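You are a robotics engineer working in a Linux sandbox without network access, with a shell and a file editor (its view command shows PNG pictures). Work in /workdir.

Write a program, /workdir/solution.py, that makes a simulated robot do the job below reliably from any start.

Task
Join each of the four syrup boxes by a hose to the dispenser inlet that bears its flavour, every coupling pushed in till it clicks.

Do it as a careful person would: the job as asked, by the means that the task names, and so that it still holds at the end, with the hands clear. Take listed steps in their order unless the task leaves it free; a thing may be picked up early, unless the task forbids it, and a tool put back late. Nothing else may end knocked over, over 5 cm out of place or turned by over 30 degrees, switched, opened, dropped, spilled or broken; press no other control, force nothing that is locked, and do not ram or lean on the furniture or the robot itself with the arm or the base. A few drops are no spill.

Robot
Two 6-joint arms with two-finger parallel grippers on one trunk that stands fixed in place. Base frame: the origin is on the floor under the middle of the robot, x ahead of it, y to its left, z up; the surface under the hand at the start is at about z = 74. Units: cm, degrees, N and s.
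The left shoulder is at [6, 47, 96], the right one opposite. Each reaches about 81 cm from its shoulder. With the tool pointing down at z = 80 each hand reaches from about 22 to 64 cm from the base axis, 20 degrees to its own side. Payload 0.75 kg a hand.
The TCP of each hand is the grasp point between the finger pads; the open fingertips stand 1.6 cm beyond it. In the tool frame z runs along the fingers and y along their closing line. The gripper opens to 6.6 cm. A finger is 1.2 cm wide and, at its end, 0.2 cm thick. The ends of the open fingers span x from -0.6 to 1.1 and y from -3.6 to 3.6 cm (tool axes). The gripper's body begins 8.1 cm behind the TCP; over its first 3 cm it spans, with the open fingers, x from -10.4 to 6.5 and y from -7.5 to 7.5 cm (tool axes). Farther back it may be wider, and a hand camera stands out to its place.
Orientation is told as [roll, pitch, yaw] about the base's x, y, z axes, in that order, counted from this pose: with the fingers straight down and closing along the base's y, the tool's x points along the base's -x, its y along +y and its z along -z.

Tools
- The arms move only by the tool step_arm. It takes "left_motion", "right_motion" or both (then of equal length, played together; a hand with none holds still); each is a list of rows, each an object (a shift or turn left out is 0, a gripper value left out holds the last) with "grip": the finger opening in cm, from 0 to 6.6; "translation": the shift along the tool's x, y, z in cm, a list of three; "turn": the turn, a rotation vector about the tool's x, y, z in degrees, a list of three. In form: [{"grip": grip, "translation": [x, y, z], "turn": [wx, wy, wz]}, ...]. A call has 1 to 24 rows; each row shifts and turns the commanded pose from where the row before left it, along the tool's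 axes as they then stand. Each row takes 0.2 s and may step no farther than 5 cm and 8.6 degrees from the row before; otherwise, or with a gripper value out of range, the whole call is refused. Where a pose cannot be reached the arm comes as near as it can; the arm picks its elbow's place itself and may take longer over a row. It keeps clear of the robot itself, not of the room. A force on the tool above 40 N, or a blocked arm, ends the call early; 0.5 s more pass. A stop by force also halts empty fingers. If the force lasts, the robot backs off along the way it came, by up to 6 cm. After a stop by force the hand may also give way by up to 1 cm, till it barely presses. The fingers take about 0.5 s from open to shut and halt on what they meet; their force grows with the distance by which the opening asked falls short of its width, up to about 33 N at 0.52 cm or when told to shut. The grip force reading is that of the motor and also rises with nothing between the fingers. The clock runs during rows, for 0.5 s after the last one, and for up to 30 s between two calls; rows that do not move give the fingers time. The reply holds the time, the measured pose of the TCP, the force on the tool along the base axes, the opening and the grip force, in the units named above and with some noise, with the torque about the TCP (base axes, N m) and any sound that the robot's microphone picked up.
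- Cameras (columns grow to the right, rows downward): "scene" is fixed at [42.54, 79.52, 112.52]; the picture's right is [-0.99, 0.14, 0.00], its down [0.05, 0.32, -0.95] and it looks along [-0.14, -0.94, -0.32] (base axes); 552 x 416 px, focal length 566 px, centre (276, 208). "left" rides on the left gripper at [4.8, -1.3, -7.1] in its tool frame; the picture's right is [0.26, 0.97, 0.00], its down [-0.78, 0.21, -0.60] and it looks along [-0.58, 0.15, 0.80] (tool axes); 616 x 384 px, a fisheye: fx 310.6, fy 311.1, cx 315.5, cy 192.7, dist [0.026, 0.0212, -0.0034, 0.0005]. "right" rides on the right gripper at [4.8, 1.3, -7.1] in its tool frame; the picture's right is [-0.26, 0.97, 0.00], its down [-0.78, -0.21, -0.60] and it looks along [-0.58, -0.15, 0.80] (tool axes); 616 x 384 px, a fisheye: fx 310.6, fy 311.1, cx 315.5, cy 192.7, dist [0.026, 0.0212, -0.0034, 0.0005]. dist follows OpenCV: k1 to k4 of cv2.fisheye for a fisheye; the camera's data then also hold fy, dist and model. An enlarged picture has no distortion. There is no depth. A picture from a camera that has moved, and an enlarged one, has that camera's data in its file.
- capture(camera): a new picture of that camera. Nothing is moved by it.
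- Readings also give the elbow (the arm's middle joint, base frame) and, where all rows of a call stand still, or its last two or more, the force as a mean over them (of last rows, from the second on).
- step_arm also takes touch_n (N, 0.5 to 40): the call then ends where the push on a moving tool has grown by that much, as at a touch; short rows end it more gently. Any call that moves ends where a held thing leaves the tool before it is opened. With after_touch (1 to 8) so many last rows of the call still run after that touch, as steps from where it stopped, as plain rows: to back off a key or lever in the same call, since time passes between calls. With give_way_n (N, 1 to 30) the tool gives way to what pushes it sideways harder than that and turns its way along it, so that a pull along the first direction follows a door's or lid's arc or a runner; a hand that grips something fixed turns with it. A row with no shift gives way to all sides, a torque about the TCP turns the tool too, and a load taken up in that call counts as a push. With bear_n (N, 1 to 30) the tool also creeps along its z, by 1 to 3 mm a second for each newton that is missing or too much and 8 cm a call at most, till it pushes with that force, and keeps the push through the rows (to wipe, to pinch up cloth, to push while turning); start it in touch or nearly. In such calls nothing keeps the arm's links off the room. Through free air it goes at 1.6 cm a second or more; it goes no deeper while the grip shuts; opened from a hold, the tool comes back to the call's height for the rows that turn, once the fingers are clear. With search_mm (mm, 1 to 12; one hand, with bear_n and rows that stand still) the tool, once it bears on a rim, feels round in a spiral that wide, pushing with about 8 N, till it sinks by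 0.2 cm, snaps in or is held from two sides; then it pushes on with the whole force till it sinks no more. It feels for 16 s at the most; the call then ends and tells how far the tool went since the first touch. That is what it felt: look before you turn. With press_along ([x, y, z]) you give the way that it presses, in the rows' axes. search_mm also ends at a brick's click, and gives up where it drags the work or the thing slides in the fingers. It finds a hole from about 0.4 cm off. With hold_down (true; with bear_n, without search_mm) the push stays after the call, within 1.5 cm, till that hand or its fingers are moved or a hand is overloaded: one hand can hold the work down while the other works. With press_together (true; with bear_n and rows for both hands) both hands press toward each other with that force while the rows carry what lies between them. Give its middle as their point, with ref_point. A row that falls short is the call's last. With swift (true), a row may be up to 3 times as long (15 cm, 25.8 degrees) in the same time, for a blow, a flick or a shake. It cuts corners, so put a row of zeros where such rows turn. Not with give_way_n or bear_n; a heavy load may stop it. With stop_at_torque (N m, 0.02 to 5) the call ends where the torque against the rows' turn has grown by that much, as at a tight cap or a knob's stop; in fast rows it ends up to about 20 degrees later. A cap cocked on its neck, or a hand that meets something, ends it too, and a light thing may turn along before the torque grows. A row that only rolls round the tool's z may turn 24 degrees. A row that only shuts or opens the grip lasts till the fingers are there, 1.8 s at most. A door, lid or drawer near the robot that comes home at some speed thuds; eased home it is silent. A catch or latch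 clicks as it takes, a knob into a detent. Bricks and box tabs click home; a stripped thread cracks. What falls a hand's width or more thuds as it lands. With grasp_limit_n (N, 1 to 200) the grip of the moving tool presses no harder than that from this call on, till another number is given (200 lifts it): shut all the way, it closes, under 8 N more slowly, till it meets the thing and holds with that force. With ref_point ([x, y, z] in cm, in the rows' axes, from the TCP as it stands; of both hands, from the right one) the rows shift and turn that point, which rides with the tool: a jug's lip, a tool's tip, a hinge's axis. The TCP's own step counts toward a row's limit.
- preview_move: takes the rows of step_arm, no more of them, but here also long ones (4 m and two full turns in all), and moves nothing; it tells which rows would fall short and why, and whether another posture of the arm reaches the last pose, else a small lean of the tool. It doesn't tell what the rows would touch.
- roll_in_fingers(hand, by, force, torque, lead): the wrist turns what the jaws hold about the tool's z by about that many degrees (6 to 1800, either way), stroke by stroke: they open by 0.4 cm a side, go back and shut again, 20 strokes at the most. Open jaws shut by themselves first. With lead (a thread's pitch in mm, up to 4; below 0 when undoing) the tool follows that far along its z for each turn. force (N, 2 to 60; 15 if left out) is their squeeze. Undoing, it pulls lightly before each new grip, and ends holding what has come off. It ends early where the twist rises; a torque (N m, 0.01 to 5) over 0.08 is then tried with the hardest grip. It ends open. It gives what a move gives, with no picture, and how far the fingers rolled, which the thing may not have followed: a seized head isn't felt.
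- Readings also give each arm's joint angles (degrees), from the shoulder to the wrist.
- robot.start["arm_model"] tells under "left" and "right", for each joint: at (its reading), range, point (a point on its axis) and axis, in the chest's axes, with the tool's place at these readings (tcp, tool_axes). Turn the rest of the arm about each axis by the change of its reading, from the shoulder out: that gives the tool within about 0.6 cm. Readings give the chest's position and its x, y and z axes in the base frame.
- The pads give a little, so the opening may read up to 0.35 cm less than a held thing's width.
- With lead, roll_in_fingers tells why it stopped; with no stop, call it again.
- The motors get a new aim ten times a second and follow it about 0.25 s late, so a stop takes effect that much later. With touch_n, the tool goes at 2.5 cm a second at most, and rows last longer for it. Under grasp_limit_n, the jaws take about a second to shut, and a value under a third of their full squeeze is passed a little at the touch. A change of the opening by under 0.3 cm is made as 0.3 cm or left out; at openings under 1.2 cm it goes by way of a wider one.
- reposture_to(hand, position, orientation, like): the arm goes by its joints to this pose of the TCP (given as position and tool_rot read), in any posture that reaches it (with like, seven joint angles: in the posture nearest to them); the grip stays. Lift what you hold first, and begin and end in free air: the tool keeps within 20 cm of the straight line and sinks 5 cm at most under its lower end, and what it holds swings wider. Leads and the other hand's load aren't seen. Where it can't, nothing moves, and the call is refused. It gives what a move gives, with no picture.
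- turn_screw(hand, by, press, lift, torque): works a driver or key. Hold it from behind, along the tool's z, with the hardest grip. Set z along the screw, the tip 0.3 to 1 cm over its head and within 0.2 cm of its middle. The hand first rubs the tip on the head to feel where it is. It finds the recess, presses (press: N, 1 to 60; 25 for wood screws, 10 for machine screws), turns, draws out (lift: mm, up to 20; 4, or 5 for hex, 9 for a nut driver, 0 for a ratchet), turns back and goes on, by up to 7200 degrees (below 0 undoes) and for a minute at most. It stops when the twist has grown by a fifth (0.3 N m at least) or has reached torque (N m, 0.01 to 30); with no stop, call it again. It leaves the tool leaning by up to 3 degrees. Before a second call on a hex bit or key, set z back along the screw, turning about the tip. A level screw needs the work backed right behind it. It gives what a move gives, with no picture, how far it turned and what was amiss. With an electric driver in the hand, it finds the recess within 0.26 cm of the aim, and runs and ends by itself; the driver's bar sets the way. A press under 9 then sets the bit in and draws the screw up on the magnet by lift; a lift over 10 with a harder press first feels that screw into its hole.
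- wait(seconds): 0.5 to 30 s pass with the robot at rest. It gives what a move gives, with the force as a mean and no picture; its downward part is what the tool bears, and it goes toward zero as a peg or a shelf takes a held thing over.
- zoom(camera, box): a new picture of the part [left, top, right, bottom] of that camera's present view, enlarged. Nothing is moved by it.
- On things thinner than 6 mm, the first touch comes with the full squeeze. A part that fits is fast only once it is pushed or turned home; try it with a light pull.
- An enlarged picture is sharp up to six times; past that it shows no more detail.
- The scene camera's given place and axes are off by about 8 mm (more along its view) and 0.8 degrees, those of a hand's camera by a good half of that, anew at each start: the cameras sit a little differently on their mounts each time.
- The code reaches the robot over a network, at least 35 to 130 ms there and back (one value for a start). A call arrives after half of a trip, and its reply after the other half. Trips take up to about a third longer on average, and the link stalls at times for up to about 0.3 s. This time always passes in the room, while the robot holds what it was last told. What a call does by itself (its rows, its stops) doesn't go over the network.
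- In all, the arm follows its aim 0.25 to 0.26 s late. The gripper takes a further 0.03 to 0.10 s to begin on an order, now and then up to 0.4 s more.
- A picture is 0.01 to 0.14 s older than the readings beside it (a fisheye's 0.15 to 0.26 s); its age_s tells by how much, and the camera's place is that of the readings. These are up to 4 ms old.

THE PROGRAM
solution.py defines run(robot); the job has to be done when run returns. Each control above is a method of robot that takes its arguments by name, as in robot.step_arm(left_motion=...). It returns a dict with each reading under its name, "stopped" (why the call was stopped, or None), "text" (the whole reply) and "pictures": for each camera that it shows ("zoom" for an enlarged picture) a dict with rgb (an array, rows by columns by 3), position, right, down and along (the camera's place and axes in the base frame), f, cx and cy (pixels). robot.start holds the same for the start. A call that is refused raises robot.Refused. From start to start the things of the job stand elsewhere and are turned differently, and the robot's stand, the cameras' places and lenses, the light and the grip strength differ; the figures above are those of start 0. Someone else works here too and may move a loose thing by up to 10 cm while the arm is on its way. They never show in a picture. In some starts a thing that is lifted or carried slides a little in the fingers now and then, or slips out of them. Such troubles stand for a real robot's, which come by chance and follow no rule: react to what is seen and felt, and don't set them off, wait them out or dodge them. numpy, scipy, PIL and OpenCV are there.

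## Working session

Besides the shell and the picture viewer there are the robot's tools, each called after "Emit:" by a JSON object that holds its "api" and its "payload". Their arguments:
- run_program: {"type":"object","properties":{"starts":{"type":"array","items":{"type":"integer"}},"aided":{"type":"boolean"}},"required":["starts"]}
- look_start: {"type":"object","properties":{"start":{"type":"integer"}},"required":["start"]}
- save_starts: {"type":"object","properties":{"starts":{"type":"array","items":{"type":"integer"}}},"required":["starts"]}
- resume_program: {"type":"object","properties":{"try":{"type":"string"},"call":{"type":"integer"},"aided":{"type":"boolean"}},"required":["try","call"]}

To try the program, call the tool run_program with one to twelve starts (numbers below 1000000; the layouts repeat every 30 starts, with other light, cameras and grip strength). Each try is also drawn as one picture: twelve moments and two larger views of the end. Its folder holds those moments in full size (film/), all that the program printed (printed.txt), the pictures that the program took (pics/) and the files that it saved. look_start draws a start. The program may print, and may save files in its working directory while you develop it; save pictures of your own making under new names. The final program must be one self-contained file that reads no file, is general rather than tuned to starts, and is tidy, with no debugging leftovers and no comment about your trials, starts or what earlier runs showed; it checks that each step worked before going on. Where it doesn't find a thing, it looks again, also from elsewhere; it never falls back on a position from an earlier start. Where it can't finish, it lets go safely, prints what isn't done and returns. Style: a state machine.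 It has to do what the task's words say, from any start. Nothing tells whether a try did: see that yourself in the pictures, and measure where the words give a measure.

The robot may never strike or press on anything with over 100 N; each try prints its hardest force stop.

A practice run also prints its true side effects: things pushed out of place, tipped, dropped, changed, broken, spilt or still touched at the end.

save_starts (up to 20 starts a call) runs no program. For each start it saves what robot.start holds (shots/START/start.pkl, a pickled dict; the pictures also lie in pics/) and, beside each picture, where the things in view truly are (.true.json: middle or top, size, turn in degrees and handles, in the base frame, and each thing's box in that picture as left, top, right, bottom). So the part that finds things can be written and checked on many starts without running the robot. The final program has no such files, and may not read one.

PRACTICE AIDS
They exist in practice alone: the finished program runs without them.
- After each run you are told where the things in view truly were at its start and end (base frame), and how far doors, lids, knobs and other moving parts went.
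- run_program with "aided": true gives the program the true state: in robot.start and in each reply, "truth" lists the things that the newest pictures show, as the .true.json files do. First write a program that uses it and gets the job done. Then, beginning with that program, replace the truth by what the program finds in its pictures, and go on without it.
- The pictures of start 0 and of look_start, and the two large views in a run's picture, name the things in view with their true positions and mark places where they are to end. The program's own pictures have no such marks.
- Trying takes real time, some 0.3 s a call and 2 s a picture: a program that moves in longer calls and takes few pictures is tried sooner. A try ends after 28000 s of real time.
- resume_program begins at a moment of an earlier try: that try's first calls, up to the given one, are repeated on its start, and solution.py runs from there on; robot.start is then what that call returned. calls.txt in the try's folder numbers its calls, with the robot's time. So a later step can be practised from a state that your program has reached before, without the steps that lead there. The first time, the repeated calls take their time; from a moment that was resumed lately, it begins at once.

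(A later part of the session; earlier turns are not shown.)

```bash
cd /workdir; cat dev/parts/a_head.py dev/parts/b_vision.py
```

```text
"""Joins each syrup box by a hose to the dispenser inlet of its flavour.

Units are cm, N and radians; places are in the base frame unless a name says otherwise.
"""
import itertools
from dataclasses import dataclass
from typing import NamedTuple

import cv2
import numpy as np
from scipy import ndimage
from scipy.spatial.distance import cdist
from scipy.spatial.transform import Rotation

TABLE = 74.0
SOCKET_HEIGHT = TABLE + 4.2
CARRY_HEIGHT = TABLE + 15
X, Y, UP = np.eye(3)


class Setback(Exception):
    """A step did not work; the job goes on from a new look at the table."""


# ------------------------------------------------------------------ geometry

def unit(v):
    return v / np.linalg.norm(v, axis=-1, keepdims=True)


def turn(rotation_vector):
    return Rotation.from_rotvec(rotation_vector).as_matrix()


def turn_vector(matrix):
    return Rotation.from_matrix(matrix).as_rotvec()


def turn_between(a, b):
    """The smallest rotation that takes the direction a to b."""
    normal = np.cross(a, b)
    sine = np.linalg.norm(normal) + 1e-12
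    return turn(normal / sine * np.arctan2(sine, a @ b))


def heading(angle):
    return np.array([np.cos(angle), np.sin(angle), 0.0])


def axes_along(axis):
    """Rows: the axis, the level direction to its left, and the one above both."""
    left = unit(np.cross(UP, axis))
    return np.array([axis, left, np.cross(axis, left)])


def grid(*ranges):
    return np.stack(np.meshgrid(*ranges, indexing='ij'), -1).reshape(-1, len(ranges))


class Pose(NamedTuple):
    """A place of the TCP; the columns of `axes` are the tool's axes."""
    position: np.ndarray
    axes: np.ndarray

    def shifted(self, by):
        return Pose(self.position + by, self.axes)

    def raised_to(self, height):
        return self.shifted(max(0, height - self.position[2]) * UP)

    def turned(self, rotation, pivot):
        return Pose(pivot + rotation @ (self.position - pivot), rotation @ self.axes)

    def to_base(self, points):
        return self.position + points @ self.axes.T

    def to_tool(self, points):
        return (points - self.position) @ self.axes


class Line(NamedTuple):
    """A round part: its front end, and the axis from there into the part."""
    origin: np.ndarray
    axis: np.ndarray

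    def at(self, distance):
        return self.origin + distance * self.axis

    def shifted(self, by):
        return Line(self.origin + by, self.axis)

    def to_base(self, pose):
        return Line(pose.to_base(self.origin), pose.axes @ self.axis)

    def to_tool(self, pose):
        return Line(pose.to_tool(self.origin), self.axis @ pose.axes)


HAND_DOWN = np.diag([-1.0, 1.0, -1.0])


def hand_axes(forward, tilt, roll=0.0):
    """Tool axes for a hand that faces `forward`, leans back by `tilt` and to its right by `roll` degrees."""
    lean = turn(np.radians(roll) * X) @ turn(-np.radians(tilt) * Y)
    return axes_along(forward).T @ lean @ HAND_DOWN


# ------------------------------------------------------------------ pictures and outline fitting

class Picture:
    """An image with the model of the camera that took it."""

    def __init__(self, data):
        self.rgb = data['rgb']
        self.size = np.array(self.rgb.shape[1::-1])
        self.eye = np.array(data['position'], float)
        self.axes = np.array([data['right'], data['down'], data['along']], float)
        self.focal = np.array([data['f'], data.get('fy', data['f'])])
        self.centre = np.array([data['cx'], data['cy']])
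        self.fisheye = data['dist'] if data.get('model') == 'fisheye' else None
        self.log = np.log(cv2.GaussianBlur(self.rgb.astype('f4'), (0, 0), 0.8) + 15)
        self.clear = np.pad(np.ones(self.size[::-1] - 8, bool), 4)

    def project(self, points):
        local = (points - self.eye) @ self.axes.T
        sideways, ahead = local[..., :2], local[..., 2:]
        if self.fisheye is None:
            return self.centre + self.focal * sideways / np.maximum(ahead, 1e-3)
        radius = np.linalg.norm(sideways, axis=-1, keepdims=True) + 1e-9
        angle = np.arctan2(radius, ahead)
        bent = angle * np.polyval([*self.fisheye[::-1], 1], angle ** 2)
        return self.centre + self.focal * sideways * bent / radius

    def ray(self, pixels):
        sideways = (np.asarray(pixels) - self.centre) / self.focal
        bent = np.linalg.norm(sideways, axis=-1, keepdims=True) + 1e-9
        angle = np.arctan(bent)
        for _ in range(0 if self.fisheye is None else 6):
            angle = bent / np.polyval([*self.fisheye[::-1], 1], angle ** 2)
        return np.concatenate([sideways / bent * np.sin(angle), np.cos(angle)], -1) @ self.axes

    def point(self, pixels, height):
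        """Where the rays of these pixels come down to a height."""
        rays = self.ray(pixels)
        return self.eye + rays * (self.eye[2] - height) / np.maximum(-rays[..., 2:], 0.05)

    def shows(self, pixels):
        column, row = np.moveaxis(np.clip(pixels, 0, self.size - 1).astype(int), -1, 0)
        return self.clear[row, column]

    def leave_out(self, fingers, pose):
        """Marks the pixels that show the fingers."""
        pixels = np.indices(self.size).T + 0.5
        self.clear &= ~fingers.hide(pose.to_tool(self.eye), self.ray(pixels) @ pose.axes)

    def pixels_per_cm(self, point):
        return np.linalg.norm(self.project(point + 0.1 * self.axes[0]) - self.project(point)) * 10


def sample(image, pixels):
    """Values of an image at a two-dimensional array of places."""
    return cv2.remap(image, (pixels - 0.5).astype('f4'), None, cv2.INTER_LINEAR, borderMode=cv2.BORDER_REPLICATE)


@dataclass
class Lathe:
    """A turned shape, given by pairs (distance from its front end, radius)."""
    middle: float
    profile: list
    rims: list
    flanks: list

    def hides(self, line, eye, points):
        """Which of the points lie behind this shape as seen from the eye."""
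        steps = np.r_[0.03, np.arange(0.06, 7, 0.07)][:, None]
        local = (points[:, None] + steps * unit(eye - points)[:, None] - line.origin) @ axes_along(line.axis).T
        lengths, radii = np.array(self.profile).T
        radius = np.interp(local[..., 0], lengths + 1e-6 * np.arange(len(lengths)), radii, left=0, right=0)
        return (np.hypot(local[..., 1], local[..., 2]) < radius - 0.004).any(1)

    def outline(self, line, eye):
        """Points of the visible edges, and the edges' directions there."""
        frame = axes_along(line.axis)
        seen_from = frame @ (eye - line.origin)
        facing = np.arctan2(seen_from[2], seen_from[1])
        rows = []
        around = facing + (np.arange(40) + 0.5) * np.pi / 20
        for length, radius in self.rims:
            rows += [(length, radius * np.cos(a), radius * np.sin(a), 0, -np.sin(a), np.cos(a)) for a in around]
        for first, last, radius in self.flanks:
            half = np.arccos(min(1, radius / np.hypot(*seen_from[1:])))
            for a, length in itertools.product((facing - half, facing + half), np.arange(first, last, 0.12)):
                rows.append((length, radius * np.cos(a), radius * np.sin(a), 1, 0, 0))
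        rows = np.array(rows)
        points, tangents = line.origin + rows[:, :3] @ frame, rows[:, 3:] @ frame
        visible = ~self.hides(line, eye, points)
        return points[visible], tangents[visible]


SOCKET = Lathe(middle=1.1,
               profile=[(0, 1.15), (0.1, 1.25), (1.8, 1.25), (1.8, 1.49), (2.2, 1.49)],
               rims=[(0, 0.52), (0, 1.15), (0.1, 1.25), (1.8, 1.25), (1.8, 1.49), (2.2, 1.49)],
               flanks=[(0.2, 1.8, 1.25)])
COUPLING = Lathe(middle=3.1,
                 profile=[(0, 0.29), (0.12, 0.385), (1.48, 0.385), (1.48, 0.8), (1.58, 0.9), (4.59, 0.9), (4.69, 0.8),
                          (4.69, 0.6), (5.7, 0.53), (5.7, 0.4), (6.7, 0.4)],
                 rims=[(0.12, 0.385), (1.58, 0.9), (4.59, 0.9), (4.69, 0.8), (5.7, 0.53)],
                 flanks=[(1.64, 2.05, 0.9), (2.2, 4.1, 0.92), (4.2, 4.59, 0.9)])
SOCKET_LENGTH = 2.2
STEM_LENGTH = 1.48
COUPLING_LENGTH = 5.7


class Fingers:
    """The two fingers as the hand's camera sees them, in the tool's axes."""
    # One finger, shut: its knuckle, down its rear edge, across its tip and up its front edge.
    CORNERS = np.array([(1.8, 6, -2.7), (1.8, 2.05, -2.7), (1.45, 1.53, -1.47), (0.8, 0.18, 1.66),
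                        (0.63, 0.02, 1.67), (-0.19, 0.02, 1.67), (-1.25, 0.31, -1.44)])
    middle = 0.0

    def __init__(self, opening):
        self.corners = {side: (self.CORNERS + opening / 2 * Y) * [1, side, 1] for side in (1, -1)}

    def outline(self, line, eye):
        edges = [(corners[i], corners[i + 1]) for corners in self.corners.values() for i in (2, 4, 5)]
        rows = [(a + along * unit(b - a), unit(b - a)) for a, b in edges
                for along in np.arange(0.1, np.linalg.norm(b - a) - 0.05, 0.12)]
        return line.origin + np.array(rows)[:, 0], np.array(rows)[:, 1]

    def hide(self, eye, rays):
        hidden = False
        for side, corners in self.corners.items():
            normals = -side * unit(np.cross(corners[:-1] - eye, corners[1:] - eye))
            knuckle, _, rear, _, tip, front = np.moveaxis(rays @ normals.T > -0.012, -1, 0)
            hidden = hidden | (knuckle | rear) & tip & front
        return hidden


# The share of an outline that has to meet edges for a fit to count.
LEAST_SHARE = 0.5


def edge_normals(picture, points, tangents):
    pixels = picture.project(points)
    along = unit(picture.project(points + 0.01 * tangents) - pixels)
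    return pixels, np.c_[-along[:, 1], along[:, 0]]


def likely_lines(picture, shape, guess, shifts, axes, blur):
    """The shifted and turned guesses whose outlines agree best with the picture's edges, the best first."""
    middle = guess.at(shape.middle)
    sigma = blur * picture.pixels_per_cm(middle)
    smooth = cv2.GaussianBlur(picture.log, (0, 0), max(0.5, sigma / 3))
    dx, dy = (cv2.Sobel(smooth, -1, *order, scale=sigma / 8) for order in ((1, 0), (0, 1)))
    tensor = np.dstack([(dx * dx - dy * dy).sum(2), 2 * (dx * dy).sum(2), (dx * dx + dy * dy).sum(2)])
    tensor = cv2.GaussianBlur(tensor[..., :2] / (tensor[..., 2:] + 0.015) * picture.clear[..., None], (0, 0), sigma)
    tensor -= cv2.GaussianBlur(tensor, (0, 0), 3 * sigma)
    found = []
    for axis in axes:
        line = Line(middle - shape.middle * axis, axis)
        points, tangents = (part[::2] for part in shape.outline(line, picture.eye))
        nx, ny = edge_normals(picture, points, tangents)[1].T
        pixels = picture.project(points + shifts[:, None])
        scores = sample(tensor, pixels).reshape(len(shifts), -1) @ np.c_[nx * nx - ny * ny, 2 * nx * ny].ravel() / len(points)
        best = []
        for i in np.argsort(-scores)[:100]:
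            if len(best) < 3 and all(np.linalg.norm(shifts[i] - shifts[j]) > 8 * blur for j in best):
                best.append(i)
        found += [(scores[i], line.shifted(shifts[i])) for i in best]
    return [line for _, line in sorted(found, key=lambda item: -item[0])]


def nearest_edges(picture, pixels, normals, reach):
    """For each pixel the offset of the clearest edge nearby along its normal, and whether there is one."""
    offsets = np.arange(-reach - 2, reach + 2.1, 0.5)
    across = pixels[:, None] + normals[:, None] * offsets[:, None]
    along = normals[:, None, ::-1] * [2, -2]
    values = sum(sample(picture.log, across + side * along) for side in (-1, 0, 1)) / 3
    slope, offsets = np.linalg.norm(values[:, 4:] - values[:, :-4], axis=2), offsets[3:-3]
    before, here, after = slope[:, :-2], slope[:, 1:-1], slope[:, 2:]
    merit = ((here > before) & (here >= after)) * np.minimum(here, 0.3) * np.exp(-(offsets / reach) ** 2)
    best = np.arange(len(pixels)), merit.argmax(1)
    fraction = 0.25 * (after - before)[best] / np.maximum((2 * here - before - after)[best], 1e-6)
    return offsets[best[1]] + fraction, (merit[best] > 0) & (here[best] > 0.05)


def refine(picture, shape, line, fixed_axis=False, covered=None):
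    """Fits the shape's outline to the edges; returns its line and the share of the outline that met one."""
    scale = picture.pixels_per_cm(line.at(1))
    damping = np.diag([2, 2, 2] + [1e9 if fixed_axis else 50] * 2)
    share = 0.0
    for reach in np.maximum(np.array([0.14, 0.1, 0.07, 0.05, 0.035, 0.025, 0.025]) * scale, 2):
        points, tangents = shape.outline(line, picture.eye)
        usable = picture.shows(picture.project(points))
        if covered is not None:
            usable &= ~covered(points)
        if usable.sum() < 0.35 * len(points):
            return line, 0.0
        points = points[usable]
        pixels, normals = edge_normals(picture, points, tangents[usable])
        offsets, present = nearest_edges(picture, pixels, normals, reach)
        pivots = axes_along(line.axis)[1:]
        moves = [*np.eye(3), *(np.cross(pivot, points - line.origin) for pivot in pivots)]
        slopes = np.array([((picture.project(points + 1e-3 * move) - pixels) * normals).sum(1) for move in moves]) * 1e3
        change = np.zeros(5)
        for _ in range(6):
            misses = offsets - change @ slopes
            weighted = slopes * present / (1 + (misses / max(reach / 4, 0.6)) ** 2)
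            change = np.linalg.solve(weighted @ slopes.T + damping, weighted @ offsets)
        line = Line(line.origin + change[:3], turn(change[3:] @ pivots) @ line.axis)
        share = np.mean(present & (np.abs(misses) < 1))
    return line, share


def locate(picture, shape, guess, shifts, axes, blur=0.07, **options):
    """The best fit of the shape among the shifts and axes around the guess, and its share of met edges."""
    best = guess, 0.0
    for count, start in enumerate(likely_lines(picture, shape, guess, shifts, axes, blur)[:12]):
        best = max(best, refine(picture, shape, start, **options), key=lambda fit: fit[1])
        if count >= 2 and best[1] > 0.75:
            break
    return best


def shifts_in_view(picture, point, sideways, deep, step=0.1):
    """Shifts of a point: finely across the line of sight, coarsely along it."""
    across = np.arange(-sideways, sideways + 1e-6, step)
    return grid(np.arange(-deep, deep + 1e-6, 0.5), across, across) @ axes_along(unit(point - picture.eye))


def axes_near(axis, yaws=(0,), pitches=(0,)):
    _, left, up = axes_along(axis)
    return [turn(np.radians(yaw * up + pitch * left)) @ axis for yaw in yaws for pitch in pitches]


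# ------------------------------------------------------------------ sockets

# Colours as log(red / green), log(blue / green).
FLAVOURS = {'lemon': (0.17, -1.5), 'grape': (0.3, 0.85), 'mint': (-0.9, -0.4), 'peach': (0.65, -0.8)}


def colour_likeness(picture, flavour):
    colour = np.array(FLAVOURS[flavour], 'f4')
    chroma = (picture.log[..., ::2] - picture.log[..., 1:2]) / (colour @ colour)
    return np.clip(chroma @ colour - 1.5 * np.abs(chroma @ (colour[::-1] * [1, -1])), 0, 1).astype('f4') * picture.clear


def colour_spots(picture, flavour, pixels_per_cm, least):
    """The pixels of the socket-sized spots of a flavour's colour, the clearest first."""
    likeness = colour_likeness(picture, flavour)
    inner, outer = (cv2.GaussianBlur(likeness, (0, 0), width * pixels_per_cm) for width in (0.8, 1.6))
    contrast = inner - outer
    peaks = np.argwhere((contrast > least) & (contrast == ndimage.maximum_filter(contrast, int(3 * pixels_per_cm))))
    return [peak[::-1] + 0.5 for peak in sorted(peaks, key=lambda peak: -contrast[tuple(peak)])]


def fit_socket(picture, flavour, middle, axis, yaws, deep):
    """The socket of this flavour whose middle lies near the given one, or None."""
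    level = unit(axis * [1, 1, 0])
    line, share = locate(picture, SOCKET, Line(middle - SOCKET.middle * level, level),
                         shifts_in_view(picture, middle, 1.5, deep), axes_near(level, yaws, (-4, 4)))
    note('  fit', line, share)
    face = line.origin + 0.85 * np.array([heading(a) for a in np.arange(0, 6.2, 0.3)])[:, [2, 0, 1]] @ axes_along(line.axis)
    coloured = np.median(sample(colour_likeness(picture, flavour), picture.project(face[None]))) > 0.2
    return line if coloured and share > LEAST_SHARE else None
```

```bash
cd /workdir; cat dev/parts/c_arm.py dev/parts/d_map.py
```

```text
# ------------------------------------------------------------------ the arms

class Arm:
    """One arm: its kinematics, its newest readings and the pose that it is told to keep."""
    JOINTS = [0, 1, 3, 4, 5, 6]
    STIFFNESS = np.array([75, 230, 250, 55, 90, 17]) * 100.0
    REACH = 58.5
    LEAST_WRIST_BEND = np.radians(14)

    def __init__(self, robot, name):
        self.robot, self.name = robot, name
        self.side = 1 if name == 'left' else -1
        model = robot.start['arm_model'][name]
        chest = Pose(np.array(robot.start['chest position']), np.array(robot.start['chest axes']).T)
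        self.home_angles = np.radians(model['at'])[self.JOINTS]
        self.limits = np.radians(model['range'])[self.JOINTS]
        self.pivots = chest.to_base(np.array(model['point'])[self.JOINTS])
        self.hinges = unit(np.array(model['axis'])[self.JOINTS] @ chest.axes.T)
        self.home = Pose(chest.to_base(np.array(model['tcp'])), chest.axes @ np.array(model['tool_axes']).T)
        self.shoulder = self.pivots[1]
        self.wrist = self.home.to_tool(self.pivots[4])
        self.clicks = 0
        self.read(robot.start)
        self.aim = self.pose
        self.camera = self.pose.to_tool(np.array(robot.start['pictures'][name]['position']))
        self.camera_error, self.calibrated = np.zeros(3), False

    def read(self, reply):
        self.reply = reply
        self.clicks += 'snap' in reply['text']
        rotation = Rotation.from_euler('xyz', reply[self.name + '_tool_rot'], degrees=True).as_matrix()
        self.pose = Pose(np.array(reply[self.name + '_position']), rotation @ HAND_DOWN)
        self.angles = np.radians(reply[self.name + '_joint angles'])[self.JOINTS]
        self.opening = reply[self.name + '_opening']

    def forward(self, angles):
        """The tool's pose and the Jacobian at these joint angles."""
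        rotation, shift, hinges, pivots = np.eye(3), np.zeros(3), [], []
        steps = turn(self.hinges * (angles - self.home_angles)[:, None])
        for hinge, pivot, step in zip(self.hinges, self.pivots, steps):
            hinges.append(rotation @ hinge)
            pivots.append(rotation @ pivot + shift)
            rotation = rotation @ step
            shift = pivots[-1] - rotation @ pivot
        pose = Pose(rotation @ self.home.position + shift, rotation @ self.home.axes)
        return pose, np.c_[np.cross(hinges, pose.position - pivots), hinges].T

    def solve(self, pose):
        """The joint angles for a pose, with the elbow up and the wrist bent downward."""
        angles = self.home_angles.copy()
        now, wanted = self.pivots[4] - self.shoulder, pose.to_base(self.wrist) - self.shoulder
        angles[0] += self.hinges[0, 2] * (np.arctan2(wanted[1], wanted[0]) - np.arctan2(now[1], now[0]))
        for _ in range(6):
            reached, jacobian = self.forward(angles)
            wrist = reached.to_base(self.wrist)
            slopes = jacobian[:3, :3] + np.cross(jacobian[3:, :3].T, wrist - reached.position).T
            angles[:3] += np.clip(np.linalg.solve(slopes, self.shoulder + wanted - wrist), -0.6, 0.6)
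        angles[3:] = 0
        straight, jacobian = self.forward(angles)
        forearm, hinge, fingers = jacobian[3:, 3:].T
        frame = np.array([forearm, hinge, np.cross(forearm, hinge)])
        rest = frame @ pose.axes @ straight.axes.T @ frame.T
        angles[3:] = Rotation.from_matrix(rest).as_euler('XYX') * [1, 1, np.sign(forearm @ fingers)]
        return angles

    def stretch(self, pose):
        return np.linalg.norm(pose.to_base(self.wrist) - self.shoulder)

    def reaches(self, pose, spare=0.0):
        if not 22 < self.stretch(pose) < self.REACH - spare:
            return False
        angles = self.solve(pose)
        within = (angles > self.limits[:, 0] + 0.1) & (angles < self.limits[:, 1] - 0.1)
        return within.all() and angles[4] > self.LEAST_WRIST_BEND + np.radians(3 * spare)

    def route(self, start, goal):
        """Poses along a smooth motion of the joints that does not sag below the straight way."""
        first, last = self.solve(start), self.solve(goal)
        count = int(np.degrees(np.abs(last - first).max()) / 4) + 1
        poses = []
        for share in np.arange(1, count) / count:
            height = start.position[2] + share * (goal.position[2] - start.position[2])
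            poses.append(self.forward(first + share * (last - first))[0].raised_to(height))
        return poses + [goal]

    def follow(self, poses, step=4.5, grip=None, **options):
        """Goes straight from pose to pose. Any stop but an awaited touch is a setback."""
        rows, aims = [], [self.aim]
        for goal in poses:
            start = aims[-1]
            shift, spin = goal.position - start.position, turn_vector(start.axes.T @ goal.axes)
            count = int(max(np.linalg.norm(shift) / step, np.linalg.norm(spin) / np.radians(1.8 * step))) + 1
            for _ in range(count):
                rows.append({'translation': list(shift @ aims[-1].axes / count), 'turn': list(np.degrees(spin) / count)})
                aims.append(Pose(aims[-1].position + shift / count, aims[-1].axes @ turn(spin / count)))
        rows.append({})
        if grip is not None:
            rows[0]['grip'] = grip
        for first in range(0, len(rows), 24):
            self.read(self.robot.step_arm(**{self.name + '_motion': rows[first:first + 24]}, **options))
            if 'lies on the row' in self.reply['text']:
                way = unit(aims[-1].position - aims[0].position)
                self.aim = aims[0].shifted((self.pose.position - aims[0].position) @ way * way)
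                return
            if self.reply['stopped'] or 'out of reach' in self.reply['text']:
                note('STOP', self.name, self.reply['text'], self.pose.position, aims[-1].position)
                self.aim = self.pose
                raise Setback(self.reply['stopped'] or 'a pose is out of reach')
        self.aim = aims[-1]

    def travel(self, goal, **options):
        self.follow(self.route(self.aim, goal), **options)

    def correct(self, goal, **options):
        """Moves the aim by what the readings lack of the goal, which makes up for friction and sag."""
        aim = Pose(self.aim.position + goal.position - self.pose.position, goal.axes @ self.pose.axes.T @ self.aim.axes)
        self.follow([aim], step=1.5, **options)

    def renew_aim(self):
        """Tells the robot the aim outright, since rows only add to an aim that stops may have changed."""
        angles = Rotation.from_matrix(self.aim.axes @ HAND_DOWN).as_euler('xyz', degrees=True)
        self.read(self.robot.reposture_to(hand=self.name, position=list(self.aim.position), orientation=list(angles),
                                          like=self.reply[self.name + '_joint angles']))

    def grip(self, opening, **options):
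        self.follow([], grip=opening, **options)

    def lag(self):
        """By how much friction and load keep each joint from its aim."""
        return self.solve(self.aim) - self.solve(self.pose)

    def pressing(self, pose, lag, force, point):
        """The aim at which the soft joints, held at this pose and lagging so, exert this force through this point."""
        angles = self.solve(pose)
        torques = self.forward(angles)[1].T @ np.r_[force, np.cross(point - pose.position, force)]
        return self.forward(angles + lag + torques / self.STIFFNESS)[0]

    def calibrate_camera(self):
        """Learns from a picture of the open fingers where the camera really sits on the hand."""
        picture = Picture(self.robot.capture(camera=self.name)['pictures'][self.name])
        picture.eye, picture.axes = self.pose.to_tool(picture.eye), picture.axes @ self.pose.axes
        shifts = grid(*[np.arange(-1.8, 1.81, 0.15)] * 3)
        line, share = locate(picture, Fingers(self.opening), Line(np.zeros(3), X), shifts, [X], 0.12, fixed_axis=True)
        if share > 0.6:
            self.camera, self.camera_error, self.calibrated = picture.eye - line.origin, line.origin, True
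        note('  camera', self.name, line.origin, share)

    def develop(self, data):
        picture = Picture(data)
        picture.eye -= self.pose.axes @ self.camera_error
        picture.leave_out(Fingers(self.opening), self.pose)
        return picture

    def picture(self):
        return self.develop(self.robot.capture(camera=self.name)['pictures'][self.name])

    def close_up(self, overview, point, radius):
        """An enlarged picture of the surroundings of a point in the overview."""
        half = np.clip(radius * overview.pixels_per_cm(point), 52, 150)
        centre = np.clip(overview.project(point), half, overview.size - half)
        box = [int(value) for value in (*(centre - half), *(centre + half))]
        return self.develop(self.robot.zoom(camera=self.name, box=box)['pictures']['zoom'])


# ------------------------------------------------------------------ a map of the hoses

def join_views(pictures):
    """Turns pictures taken from one spot so that each agrees with the one before."""
    finder, matcher = cv2.SIFT_create(contrastThreshold=0.02), cv2.BFMatcher(crossCheck=True)
    features = [finder.detectAndCompute(picture.rgb, picture.clear.astype('u1')) for picture in pictures]
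    for i in range(1, len(pictures)):
        (known_points, known), (new_points, new) = features[i - 1], features[i]
        if min(len(known_points), len(new_points)) < 10:
            continue
        pairs = np.array([(known_points[match.queryIdx].pt, new_points[match.trainIdx].pt)
                          for match in matcher.match(known, new)]) + 0.5
        wanted = unit(pictures[i - 1].point(pairs[:, 0], TABLE + 2) - pictures[i].eye)
        seen = pictures[i].ray(pairs[:, 1])
        correction, over_table = np.eye(3), wanted[:, 0] > -0.1
        for tolerance in np.radians([7, 3, 1.5, 0.7, 0.35]):
            agree = over_table & (np.linalg.norm(seen @ correction.T - wanted, axis=1) < tolerance)
            if agree.sum() >= 6:
                correction = Rotation.align_vectors(wanted[agree], seen[agree])[0].as_matrix()
        pictures[i].axes = pictures[i].axes @ correction.T


def disc(diameter):
    return cv2.getStructuringElement(cv2.MORPH_ELLIPSE, (int(diameter) | 1,) * 2)


class Map:
    """A level plane as the pictures show it, between two corners; columns run along x and rows along y."""
    CELL = 0.2

    def __init__(self, pictures, low, high, height):
        self.low, self.height = np.array(low[:2]), height
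        size = ((np.array(high[:2]) - self.low) / self.CELL).astype(int)
        self.points = self.point(np.indices(size).T + 0.5)
        total, weights = 0, 1e-9
        for picture in pictures:
            pixels = picture.project(self.points)
            weight = sample(cv2.distanceTransform(picture.clear.astype('u1'), cv2.DIST_L2, 3), pixels) ** 4
            total, weights = total + weight[..., None] * sample(picture.rgb, pixels), weights + weight
        self.clear = weights > 0.5
        nearest = ndimage.distance_transform_edt(~self.clear, return_distances=False, return_indices=True)
        self.log = np.log(total / weights[..., None] + 15).astype('f4')[tuple(nearest)]

    def point(self, cells):
        return np.concatenate([self.low + self.CELL * cells, np.full(cells[..., :1].shape, self.height)], -1)

    def value(self, image, points):
        cells = (points[..., :2] - self.low) / self.CELL
        return sample(image, cells.reshape(-1, cells.shape[-2], 2)).reshape(points.shape[:-1] + image.shape[2:])


def front_direction(area, flavour, socket):
    """The axis of a socket, from the level edges of the coloured label above it."""
    likeness = cv2.GaussianBlur(colour_likeness(area, flavour), (0, 0), 1.5)
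    dy, dx = np.gradient(likeness)
    near = (np.abs(area.points - socket - [8, 0, 0]) < [5.5, 12, 1]).all(2)
    slants = np.degrees(np.arctan(dy[near] / (dx[near] + 1e-9)))
    votes, edges = np.histogram(slants, 71, (-35.5, 35.5), weights=np.hypot(dx, dy)[near] ** 2)
    return heading(np.radians(edges[ndimage.gaussian_filter1d(votes, 2).argmax()] + 0.5))


def front_spots(area):
    """The coloured spots on a map at the sockets' height that have no other, such as a label's, in front of them."""
    spots = [(flavour, area.point(spot)) for flavour in FLAVOURS for spot in colour_spots(area, flavour, 1 / area.CELL, 0.11)]
    return [(flavour, point) for flavour, point in spots
            if not any(point[0] - other[0] > max(2, 0.6 * abs(point[1] - other[1])) for _, other in spots)]


def find_sockets(area, known):
    """The spouts of the boxes and the inlets, by flavour and kind; one that is hidden now stays as it was known."""
    spots, sockets = front_spots(area), {}
    for flavour, point in spots:
        if (flavour, 'inlet') in known:
            in_row = np.linalg.norm(known[flavour, 'inlet'].origin - point) < 9
        else:
            in_row = any(name != flavour and 3.5 < np.linalg.norm(other - point) < 7 for name, other in spots)
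        sockets.setdefault((flavour, 'inlet' if in_row else 'box'), point)
    row = sorted((point for (_, kind), point in sockets.items() if kind == 'inlet'), key=lambda point: point[1])
    if len(row) < 3:
        raise Setback('the inlets are not in sight')
    for (flavour, kind), point in sockets.items():
        axis = front_direction(area, flavour, point) if kind == 'box' else unit(np.cross(row[-1] - row[0], UP))
        sockets[flavour, kind] = Line(point - SOCKET.middle * axis, axis)
    return {**known, **sockets}


class Hose(NamedTuple):
    """A way that a hose may run from a known end to a coupling."""
    path: np.ndarray
    end: Line
    cost: float


class HoseMap(Map):
    """Where the white hoses and their couplings lie."""
    ANGLES = np.radians(np.arange(0, 360, 7.5))

    def __init__(self, pictures, low, high):
        super().__init__(pictures, low, high, TABLE + 0.7)
        self.eye = pictures[-1].eye
        grey = cv2.GaussianBlur(self.log.min(2), (0, 0), 0.5)
        ground = cv2.morphologyEx(cv2.medianBlur(grey, 5), cv2.MORPH_CLOSE, disc(0.6 / self.CELL))
        lighter = grey - cv2.morphologyEx(ground, cv2.MORPH_OPEN, disc(4.4 / self.CELL))
        contrast = np.maximum(cv2.GaussianBlur(cv2.dilate(lighter, disc(2.6 / self.CELL)), (0, 0), 3), 0.45)
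        self.white = np.clip(2 * lighter / contrast - 0.5, 0, 1) * self.clear
        xx, xy, yy = (-6 * ndimage.gaussian_filter(grey, 1.3, order=order) / contrast for order in ((0, 2), (1, 1), (2, 0)))
        self.ridges = np.dstack([(xx + yy) / 2, (yy - xx) / 2, -xy])
        self.beige = cv2.medianBlur(255 * (self.log[..., 0] - self.log[..., 2] > 0.2).astype('u1'), 25) > 0
        self.coupling_scores = np.array([self.coupling_score(angle) for angle in self.ANGLES])

    def image_of(self, point):
        """Where a raised point shows on the map."""
        return self.eye + (point - self.eye) * (self.eye[2] - self.height) / (self.eye[2] - point[2])

    def coupling_score(self, angle):
        """For each cell, how much it looks like the middle of a coupling whose hose leaves at this angle."""
        offsets = (np.indices((55, 55)).T - 27) * self.CELL
        along, aside = offsets @ heading(angle)[:2], np.abs(offsets @ heading(angle + np.pi / 2)[:2])
        kernel = 0
        for first, last, inner, outer, weight in COUPLING_ZONES:
            zone = np.clip(np.min([along - first, last - along, aside - inner, outer - aside], 0) / self.CELL + 0.5, 0, 1)
            kernel = kernel + weight * zone / zone.sum()
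        return cv2.filter2D(self.white, -1, kernel.astype('f4')) - 0.3 - 0.4 * self.beige

    def couplings(self, least):
        """The couplings with at least this score, the clearest first."""
        best = self.coupling_scores.max(0)
        peaks = [tuple(peak) for peak in np.argwhere((best > least) & (best == cv2.dilate(best, disc(2.6 / self.CELL))))]
        return [lying(self.points[peak], heading(self.ANGLES[self.coupling_scores[(..., *peak)].argmax()]))
                for peak in sorted(peaks, key=lambda peak: -best[peak])]

    def follow(self, coupling):
        """The likely ways of the hose that leaves this coupling: a beam search in steps of 1 cm."""
        rear = coupling.at(COUPLING_LENGTH)
        seen = self.image_of(rear)
        length = HOSE_LENGTH + 0.7 * (rear - seen) @ coupling.axis
        aside, bend = grid(np.arange(-1.2, 1.3, 0.2), np.radians([-15, 0, 15])).T
        points = seen + aside[:, None] * axes_along(coupling.axis)[1]
        angles, costs = np.arctan2(*coupling.axis[1::-1]) + bend, aside ** 2
        bends, steps, arrivals = np.radians([-30, -23, -17, -12, -7, -3, 0, 3, 7, 12, 17, 23, 30]), [], []
        while len(steps) < length + 7:
            angles = angles[:, None] + bends
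            ways = np.dstack([np.cos(angles), np.sin(angles), 0 * angles])
            points = points[:, None] + ways
            mean, cosine, sine = np.moveaxis(self.value(self.ridges, points), -1, 0)
            ridge = np.clip(0.5 * mean + 1.5 * (cosine * np.cos(2 * angles) + sine * np.sin(2 * angles)), 0, 1)
            white = (self.value(self.white, points) + self.value(self.white, points - ways / 2)) / 2
            costs = (costs[:, None] + 1.5 * (1 - white) + (1 - ridge) + 6 * bends ** 2).ravel()
            points, ways, angles = points.reshape(-1, 3), ways.reshape(-1, 3), angles.ravel()
            sectors = np.round(angles / self.ANGLES[1]).astype(int)
            order = np.argsort(costs)
            states = np.round(points[order, :2] / 0.3) @ [1e6, 1e3] + sectors[order] % len(self.ANGLES)
            kept = order[np.sort(np.unique(states, return_index=True)[1])[:3000]]
            points, ways, angles, costs = points[kept], ways[kept], angles[kept], costs[kept]
            steps.append((points, kept // len(bends)))
            if len(steps) > length - 7:
                middles = points + (COUPLING_LENGTH - COUPLING.middle) * ways
                columns, rows = np.clip((middles[:, :2] - self.low) / self.CELL, 0, np.array(self.white.shape[::-1]) - 1).astype(int).T
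                scores = self.coupling_scores[(sectors[kept] + len(self.ANGLES) // 2) % len(self.ANGLES), rows, columns]
                totals = costs - 0.2 * len(steps) + 14 * (1 - scores) + 0.15 * (len(steps) - length) ** 2
                arrivals += [(totals[i], len(steps), i, lying(middles[i], -ways[i])) for i in np.flatnonzero(scores > 0.35)]
        hoses = []
        for total, count, index, end in sorted(arrivals, key=lambda arrival: arrival[0]):
            if len(hoses) < 6 and not any(same_coupling(end, other) for other in [coupling] + [hose.end for hose in hoses]):
                path = []
                for points, parents in steps[count - 1::-1]:
                    path.append(points[index])
                    index = parents[index]
                hoses.append(Hose(np.array(path[::-1]), end, total))
        return hoses

    def offset_from(self, earlier, point):
        """How far the surroundings of a point of an earlier map lie off on this one, and how alike they look."""
        reach = 5.6
        around = (np.indices(np.array(self.white.shape[::-1]) + 2 * round(reach / self.CELL)).T + 0.5) - reach / self.CELL
        now, fits = cv2.GaussianBlur(self.white, (0, 0), 2), []
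        for angle in np.radians([-8, -4, 0, 4, 8]):
            points = point + (self.point(around) - point) @ turn(angle * UP)
            before = cv2.GaussianBlur(earlier.value(earlier.white, points), (0, 0), 2)
            likeness = np.nan_to_num(cv2.matchTemplate(before, now, cv2.TM_CCOEFF_NORMED, mask=self.clear.astype('f4')))
            offsets = reach - self.CELL * np.indices(likeness.shape[::-1]).T
            likeness -= 0.003 * (offsets ** 2).sum(2)
            fits.append((likeness.max(), *offsets.reshape(-1, 2)[likeness.argmax()]))
        likeness, *offset = max(fits)
        return np.array([*offset, 0]), likeness


def lying(middle, axis):
    return Line(np.r_[middle[:2], TABLE + 0.9] - COUPLING.middle * axis, axis)


def same_coupling(a, b):
    offset = (a.at(COUPLING.middle) - b.at(COUPLING.middle)) @ axes_along(a.axis).T
    return abs(offset[0]) < 3 and abs(offset[1]) < 1.2 and a.axis @ b.axis > 0.7


HOSE_LENGTH = 54
# Around a coupling's middle: from, to (toward the hose), inner, outer (to either side), weight of whiteness there.
COUPLING_ZONES = [(-1.3, 1.3, -1, 0.4, 0.3), (-1.3, 1.3, 0.4, 0.8, 0.7), (-1.3, 1.3, 1.25, 1.7, -0.4),
                  (-2.9, -2.1, -1, 1.0, -0.5), (-4.4, -3.4, -1, 0.7, -0.2), (1.9, 3.2, 0.6, 1.0, -0.6), (3, 5, -1, 0.3, 0.3)]
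```

```bash
cd /workdir; cat dev/parts/e_plan.py
```

```text
# ------------------------------------------------------------------ the survey of one side of the table

def plugged_in(socket):
    """The coupling that sits home in a socket."""
    return Line(socket.at(STEM_LENGTH), -socket.axis)


class Survey:
    """The sockets and hoses on one side of the table, as that side's arm sees them from above."""
    SPOTS = [(31, 19, 109), (34, 25, 108), (28, 14, 108), (28, 25, 110)]

    def __init__(self, arm, attempt, known, plugged):
        self.side, pictures = arm.side, []
        spot = self.SPOTS[attempt % len(self.SPOTS)] * np.array([1, arm.side, 1])
        for pitch in np.radians([-31, -17, -3, 11, 25]):
            axes = turn(-pitch * Y) @ hand_axes(heading(np.radians(-15 * arm.side)), 0)
            arm.travel(Pose(spot - axes @ arm.camera, axes), grip=6.6)
            if not arm.calibrated:
                arm.calibrate_camera()
            pictures.append(arm.picture())
        join_views(pictures)
        keep('survey', pictures, known, plugged, arm)
        self.read(pictures, known, plugged)

    def read(self, pictures, known, plugged):
        wide = Map(pictures, (35, 22 * self.side - 46), (72, 22 * self.side + 46), SOCKET_HEIGHT)
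        self.sockets = find_sockets(wide, known)
        self.dispenser = np.mean([line.origin for (_, kind), line in self.sockets.items() if kind == 'inlet'], 0)
        middle = self.dispenser + [-15, 20 * self.side, 0]
        self.map = HoseMap(pictures, middle - [27, 42, 0], middle + [27, 42, 0])
        self.plugged = {key: plugged_in(self.sockets[key]) for key in plugged if key in self.sockets}
        self.obstacles = Obstacles(self.sockets, self.plugged)
        self.loose = [coupling for coupling in self.map.couplings(0.7) if self.is_loose(coupling)]
        self.own = [coupling for coupling in self.loose if (coupling.at(8) - self.dispenser)[1] * self.side > 0]

    def is_loose(self, coupling):
        middle = coupling.at(COUPLING.middle)
        return all(np.linalg.norm(self.map.image_of(other.at(COUPLING.middle)) - middle) > 2.2 for other in self.plugged.values())

    def table_edge(self):
        """How far ahead of the robot the table begins."""
        chroma = self.map.log[..., ::2] - self.map.log[..., 1:2]
        table = np.median(chroma[np.abs(self.map.points[..., 0] - self.dispenser[0] + 12) < 8], 0)
        share = (np.linalg.norm(chroma - table, axis=2) < 0.15).mean(0)
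        return self.map.points[0, np.argmax(share > 0.35), 0]

    def first_ends(self):
        """Pairs (cost, coupling) for a box: best is the foremost one whose hose will curve from there toward the inlets."""
        ends = []
        for coupling in self.own or self.loose:
            hoses = [hose for hose in self.map.follow(coupling) if self.is_loose(hose.end)]
            steps = np.diff(hoses[0].path, axis=0) if hoses else np.zeros((2, 3))
            curve = self.side * np.cross(steps[:-1], steps[1:])[:, 2].sum()
            ends.append((0.25 * (self.dispenser[0] - coupling.origin[0]) + 3 * np.clip(1 - curve, 0, 2), coupling))
        return ends

    def far_ends(self, key, hint):
        """The couplings that may end the hose that is plugged in here, as pairs (cost, coupling), the likeliest first.

        An end costs what its own hose costs, plus the best account of the couplings that are then left over.
        """
        ways = [(coupling, way) for coupling in self.own for way in self.map.follow(coupling) if self.is_loose(way.end)]
        hoses = [hose for hose in self.map.follow(self.plugged[key]) if self.is_loose(hose.end)]
        hoses += [Hose(np.zeros((1, 3)), coupling, 25) for coupling in self.loose]
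        ends = []
        for hose in hoses:
            def left_over(*used):
                return 10 * sum(not any(same_coupling(coupling, end) for end in used) for coupling in self.own)

            accounts = [way.cost + 0.5 * (cdist(way.path, hose.path).min(1) < 0.6).sum() + left_over(hose.end, start, way.end)
                        for start, way in ways if not (same_coupling(start, hose.end) or same_coupling(way.end, hose.end))]
            hinted = hint is not None and np.linalg.norm(hint.at(3) - hose.end.at(3)) < 4
            end = next((coupling for coupling in self.loose if same_coupling(coupling, hose.end)), hose.end)
            ends.append((hose.cost + min(accounts + [left_over(hose.end)]) - 4 * hinted, end, hose))
        ends.sort(key=lambda end: end[0])
        keep('ends', self, ends)
        return [(cost, end) for i, (cost, end, _) in enumerate(ends) if not any(same_coupling(end, e[1]) for e in ends[:i])]


# ------------------------------------------------------------------ room for the hand

def hand_points(opening):
    """Points all over the hand, in the tool's axes."""
    fingers = [(x, side * (opening / 2 + y), z) for share in np.linspace(0, 1, 9) for side in (1, -1)
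               for x, y, z in [(-0.2 - 2.1 * share, 0.2 + 2.8 * share, 1.67 - 7.2 * share),
                               (0.8 + 1.9 * share, 0.2 + 2.8 * share, 1.67 - 7.2 * share)]]
    return np.concatenate([fingers, HAND_BODY])


# The housing, the rail, the motor with the wrist, and the camera: from and to along each of the tool's axes.
HAND_BODY = np.concatenate([grid(*(np.linspace(low, high, int((high - low) / 2.5) + 2) for low, high in part)) for part in (
    [(-10.4, -5), (-2.4, 2.4), (-14, -9.3)], [(-3, 3), (-7.5, 7.5), (-10.5, -7.6)],
    [(-3.3, 3), (-3, 3), (-28, -10)], [(3.5, 7), (-3.3, 3.3), (-10, -6.5)])])


class Obstacles:
    """The boxes, the dispenser, the sockets and the plugged couplings, as upright blocks along the sockets' axes."""
    # From, to (along the axis), half the width, and the height of the top above the table.
    SPOUT, PLUG = (0, SOCKET_LENGTH, 1.4, 5.7), (STEM_LENGTH - COUPLING_LENGTH, 0, 0.9, 5.1)
    BODIES = {'box': [(SOCKET_LENGTH, 24, 5.5, 11.5)], 'inlet': [(SOCKET_LENGTH, 24, 4, 8.5), (7, 24, 4, 30)]}

    def __init__(self, sockets, plugged):
        blocks = [(key, size) for key in sockets for size in [self.SPOUT] + self.BODIES[key[1]] + [self.PLUG] * (key in plugged)]
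        self.spouts = [key if size is self.SPOUT else None for key, size in blocks]
        self.first, self.last, self.half_width, self.top = np.array([size for _, size in blocks]).T
        self.frames = np.array([axes_along(sockets[key].axis)[:2] for key, _ in blocks])
        self.origins = np.array([sockets[key].origin for key, _ in blocks])

    def clearance(self, points, but=None):
        """The least distance of the points from the blocks; the spout `but` does not count."""
        along, aside = np.einsum('pbk,bik->ipb', points[:, None] - self.origins, self.frames)
        beyond = np.array([np.maximum(self.first - along, along - self.last), np.abs(aside) - self.half_width,
                           points[:, 2:] - TABLE - self.top])
        distances = np.linalg.norm(np.maximum(beyond, 0), axis=0) + np.minimum(beyond.max(0), 0)
        return distances[:, [but is None or key != but for key in self.spouts]].min()

    def hand_clearance(self, pose, opening, but=None):
        return self.clearance(pose.to_base(hand_points(opening)), but)


# ------------------------------------------------------------------ planning

class Grasp(NamedTuple):
    """How the fingers take a lying coupling: `place` cm from its tip, facing its tip or else `backward`."""
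    place: float = 3.3
    tilt: float = 25
    roll: float = 0
    opening: float = 3.4
    backward: bool = False

    @property
    def on_hose(self):
        return self.place > COUPLING_LENGTH

    def upward(self, coupling):
        return -hand_axes(coupling.axis if self.backward else -coupling.axis, 0, self.roll)[:, 2]

    def pose(self, coupling):
        """Where the TCP is when the lower fingertip just reaches the surface that the coupling lies on."""
        tilt, roll = np.radians([self.tilt, self.roll])
        height = 1.67 * np.cos(tilt) + 0.3 * np.sin(tilt) + 0.5 * abs(np.sin(tilt))
        height += ((self.opening / 2 + 0.2) * abs(np.sin(roll)) - 0.9) / np.cos(roll)
        return Pose(coupling.at(self.place) + height * self.upward(coupling),
                    hand_axes(coupling.axis if self.backward else -coupling.axis, self.tilt, self.roll))

    def clutter(self, area, coupling):
        """How white the map is where the fingertips come down."""
        ahead = 0.012 * self.tilt * (1 if self.backward else -1)
        lengths, widths = np.linspace(-0.8, 0.8, 5) + self.place + ahead, np.linspace(1.45, self.opening / 2 + 0.6, 4)
        zones = [coupling.origin + grid(lengths, side * widths, [0]) @ axes_along(coupling.axis) for side in (1, -1)]
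        return area.value(area.white, np.array(zones)).mean(1).sum()

    def awkwardness(self):
        return (2 * abs(self.place - 3.3) ** 0.5 + abs(self.tilt - 25) / 15 + (self.roll / 11) ** 2
                + 2.5 * (3.4 - self.opening) + 2 * self.backward)


ROLLS = (0, 10, -10, 18, -18)
PLUGGING_GRASPS = [Grasp(*values) for values in itertools.product((3.3, 2.9, 3.9), (25, 35), ROLLS, (3.4, 2.7))]
SHIFTING_GRASPS = [Grasp(*values) for values in itertools.product((3.3, 2.2, 4.1, 6.6), (25, 0), ROLLS, (3.4, 2.7), (False, True))]
TWIST = 8


def backed_off(pose, distance):
    return pose.shifted(pose.axes @ [0.2 * distance, 0, -distance])


def best_grasp(arm, survey, coupling, grasps, failures):
    """The cost and the best of these grasps, or None; those like one that has failed here cost more."""
    failed = [grasp for place, grasp in failures if np.linalg.norm(place.at(3) - coupling.at(3)) < 2]
    costs = [grasp.awkwardness() + 10 * grasp.clutter(survey.map, coupling)
             + sum(2 + 4 * (grasp.place == other.place) for other in failed) for grasp in grasps]
    best = None
    for cost, grasp in sorted(zip(costs, grasps)):
        if best and cost > best[0]:
            break
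        pose = grasp.pose(coupling)
        poses = [pose, backed_off(pose, 5), backed_off(pose, 5).raised_to(CARRY_HEIGHT)]
        if all(arm.reaches(each, spare=1.5) for each in poses):
            clearance = min(survey.obstacles.hand_clearance(each, grasp.opening) for each in poses)
            cost += 2 * max(0, 2 - clearance) ** 2
            if clearance > 0.4 and (best is None or cost < best[0]):
                best = cost, grasp
    return best


def plugging_pose(held, socket, gap, roll):
    """The pose that puts the tip of a coupling, held as given, `gap` before a socket."""
    axes = hand_axes(socket.axis, np.degrees(np.arctan2(-held.axis[2], held.axis[0])), roll)
    axes = turn_between(axes @ -held.axis, socket.axis) @ axes
    return Pose(socket.at(-gap) - axes @ held.origin, axes)


def plugging_roll(arm, survey, key, socket, held, spare):
    """The cost and the best roll of the hand for plugging, or None. `socket` is where the arm will find the socket."""
    options = []
    for roll in np.arange(-20, 36, 2.5) * -arm.side:
        twists = [plugging_pose(held, socket, -STEM_LENGTH - 0.4, roll + twist) for twist in (TWIST, -TWIST)]
        if all(arm.reaches(pose, spare) for pose in twists + [plugging_pose(held, socket, 5, roll)]):
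            surveyed = [plugging_pose(held, survey.sockets[key], -STEM_LENGTH, roll + twist) for twist in (TWIST, -TWIST)]
            clearance = min(survey.obstacles.hand_clearance(pose, 2.2, but=key) for pose in surveyed)
            stretch = max(map(arm.stretch, twists))
            cost = (roll / 18) ** 2 + 2 * max(0, 1.5 - clearance) ** 2 + 0.1 * max(0, stretch + 4 - arm.REACH) ** 2
            options += [(cost, roll)] * int(clearance > 0.3 * spare - 0.3)
    return min(options, default=None)


def nominal_hold(tilt):
    coupling = Line(np.zeros(3), -X)
    return coupling.to_tool(Grasp(tilt=tilt).pose(coupling))


def resting_place(survey, arm, grasp, taker, near, anchor, away=0):
    """Where and with which grasp `arm` can lay a coupling down for `taker`: in the open, and best `away` cm from `near`.

    `anchor` is where the far end of the hose is plugged in, if it is.
    """
    area = survey.map
    room = area.CELL * ndimage.distance_transform_edt(area.white < 0.6).astype('f4')
    middles = grid(np.arange(survey.table_edge() + 7, survey.dispenser[0] - 8, 1.5),
                   survey.dispenser[1] + survey.side * np.arange(-15, 40, 1.5), [TABLE + 0.9])
    options = []
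    for angle in np.radians(np.arange(-120, 121, 15)):
        model = lying(np.zeros(3), -heading(angle))
        body = middles[:, None] + np.arange(-2, 5)[:, None] * model.axis
        costs = 1.2 * (3 - np.minimum(area.value(room, body), 3)).mean(1) ** 2 + 2 * (1 - model.axis @ near.axis)
        costs += 0.1 * np.abs(np.linalg.norm(middles - near.at(COUPLING.middle), axis=1) - away)
        for hand, pose, spare in ((arm, grasp._replace(roll=0).pose(model), 2), (taker, Grasp().pose(model), 7)):
            wrists = middles - (TABLE + 0.9) * UP + pose.to_base(hand.wrist)
            costs += 0.15 * np.maximum(0, np.linalg.norm(wrists - hand.shoulder, axis=1) + spare - hand.REACH) ** 2
        if anchor is not None:
            costs += np.maximum(0, np.linalg.norm(middles + 9 * model.axis - anchor.at(12), axis=1) - 0.6 * HOSE_LENGTH)
        options += [(cost, lying(middle, model.axis)) for cost, middle in zip(costs, middles)]
    for _, place in sorted(options, key=lambda option: option[0])[:400]:
        for laying in (grasp._replace(roll=roll, opening=2.7) for roll in ROLLS):
            poses = [(arm, laying.pose(place)), (arm, laying.pose(place).raised_to(CARRY_HEIGHT)), (taker, Grasp().pose(place))]
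            if all(hand.reaches(pose, spare=1) and survey.obstacles.hand_clearance(pose, 3.4) > 3 for hand, pose in poses):
                return place, laying
    raise Setback('there is no place to lay the coupling down')
```

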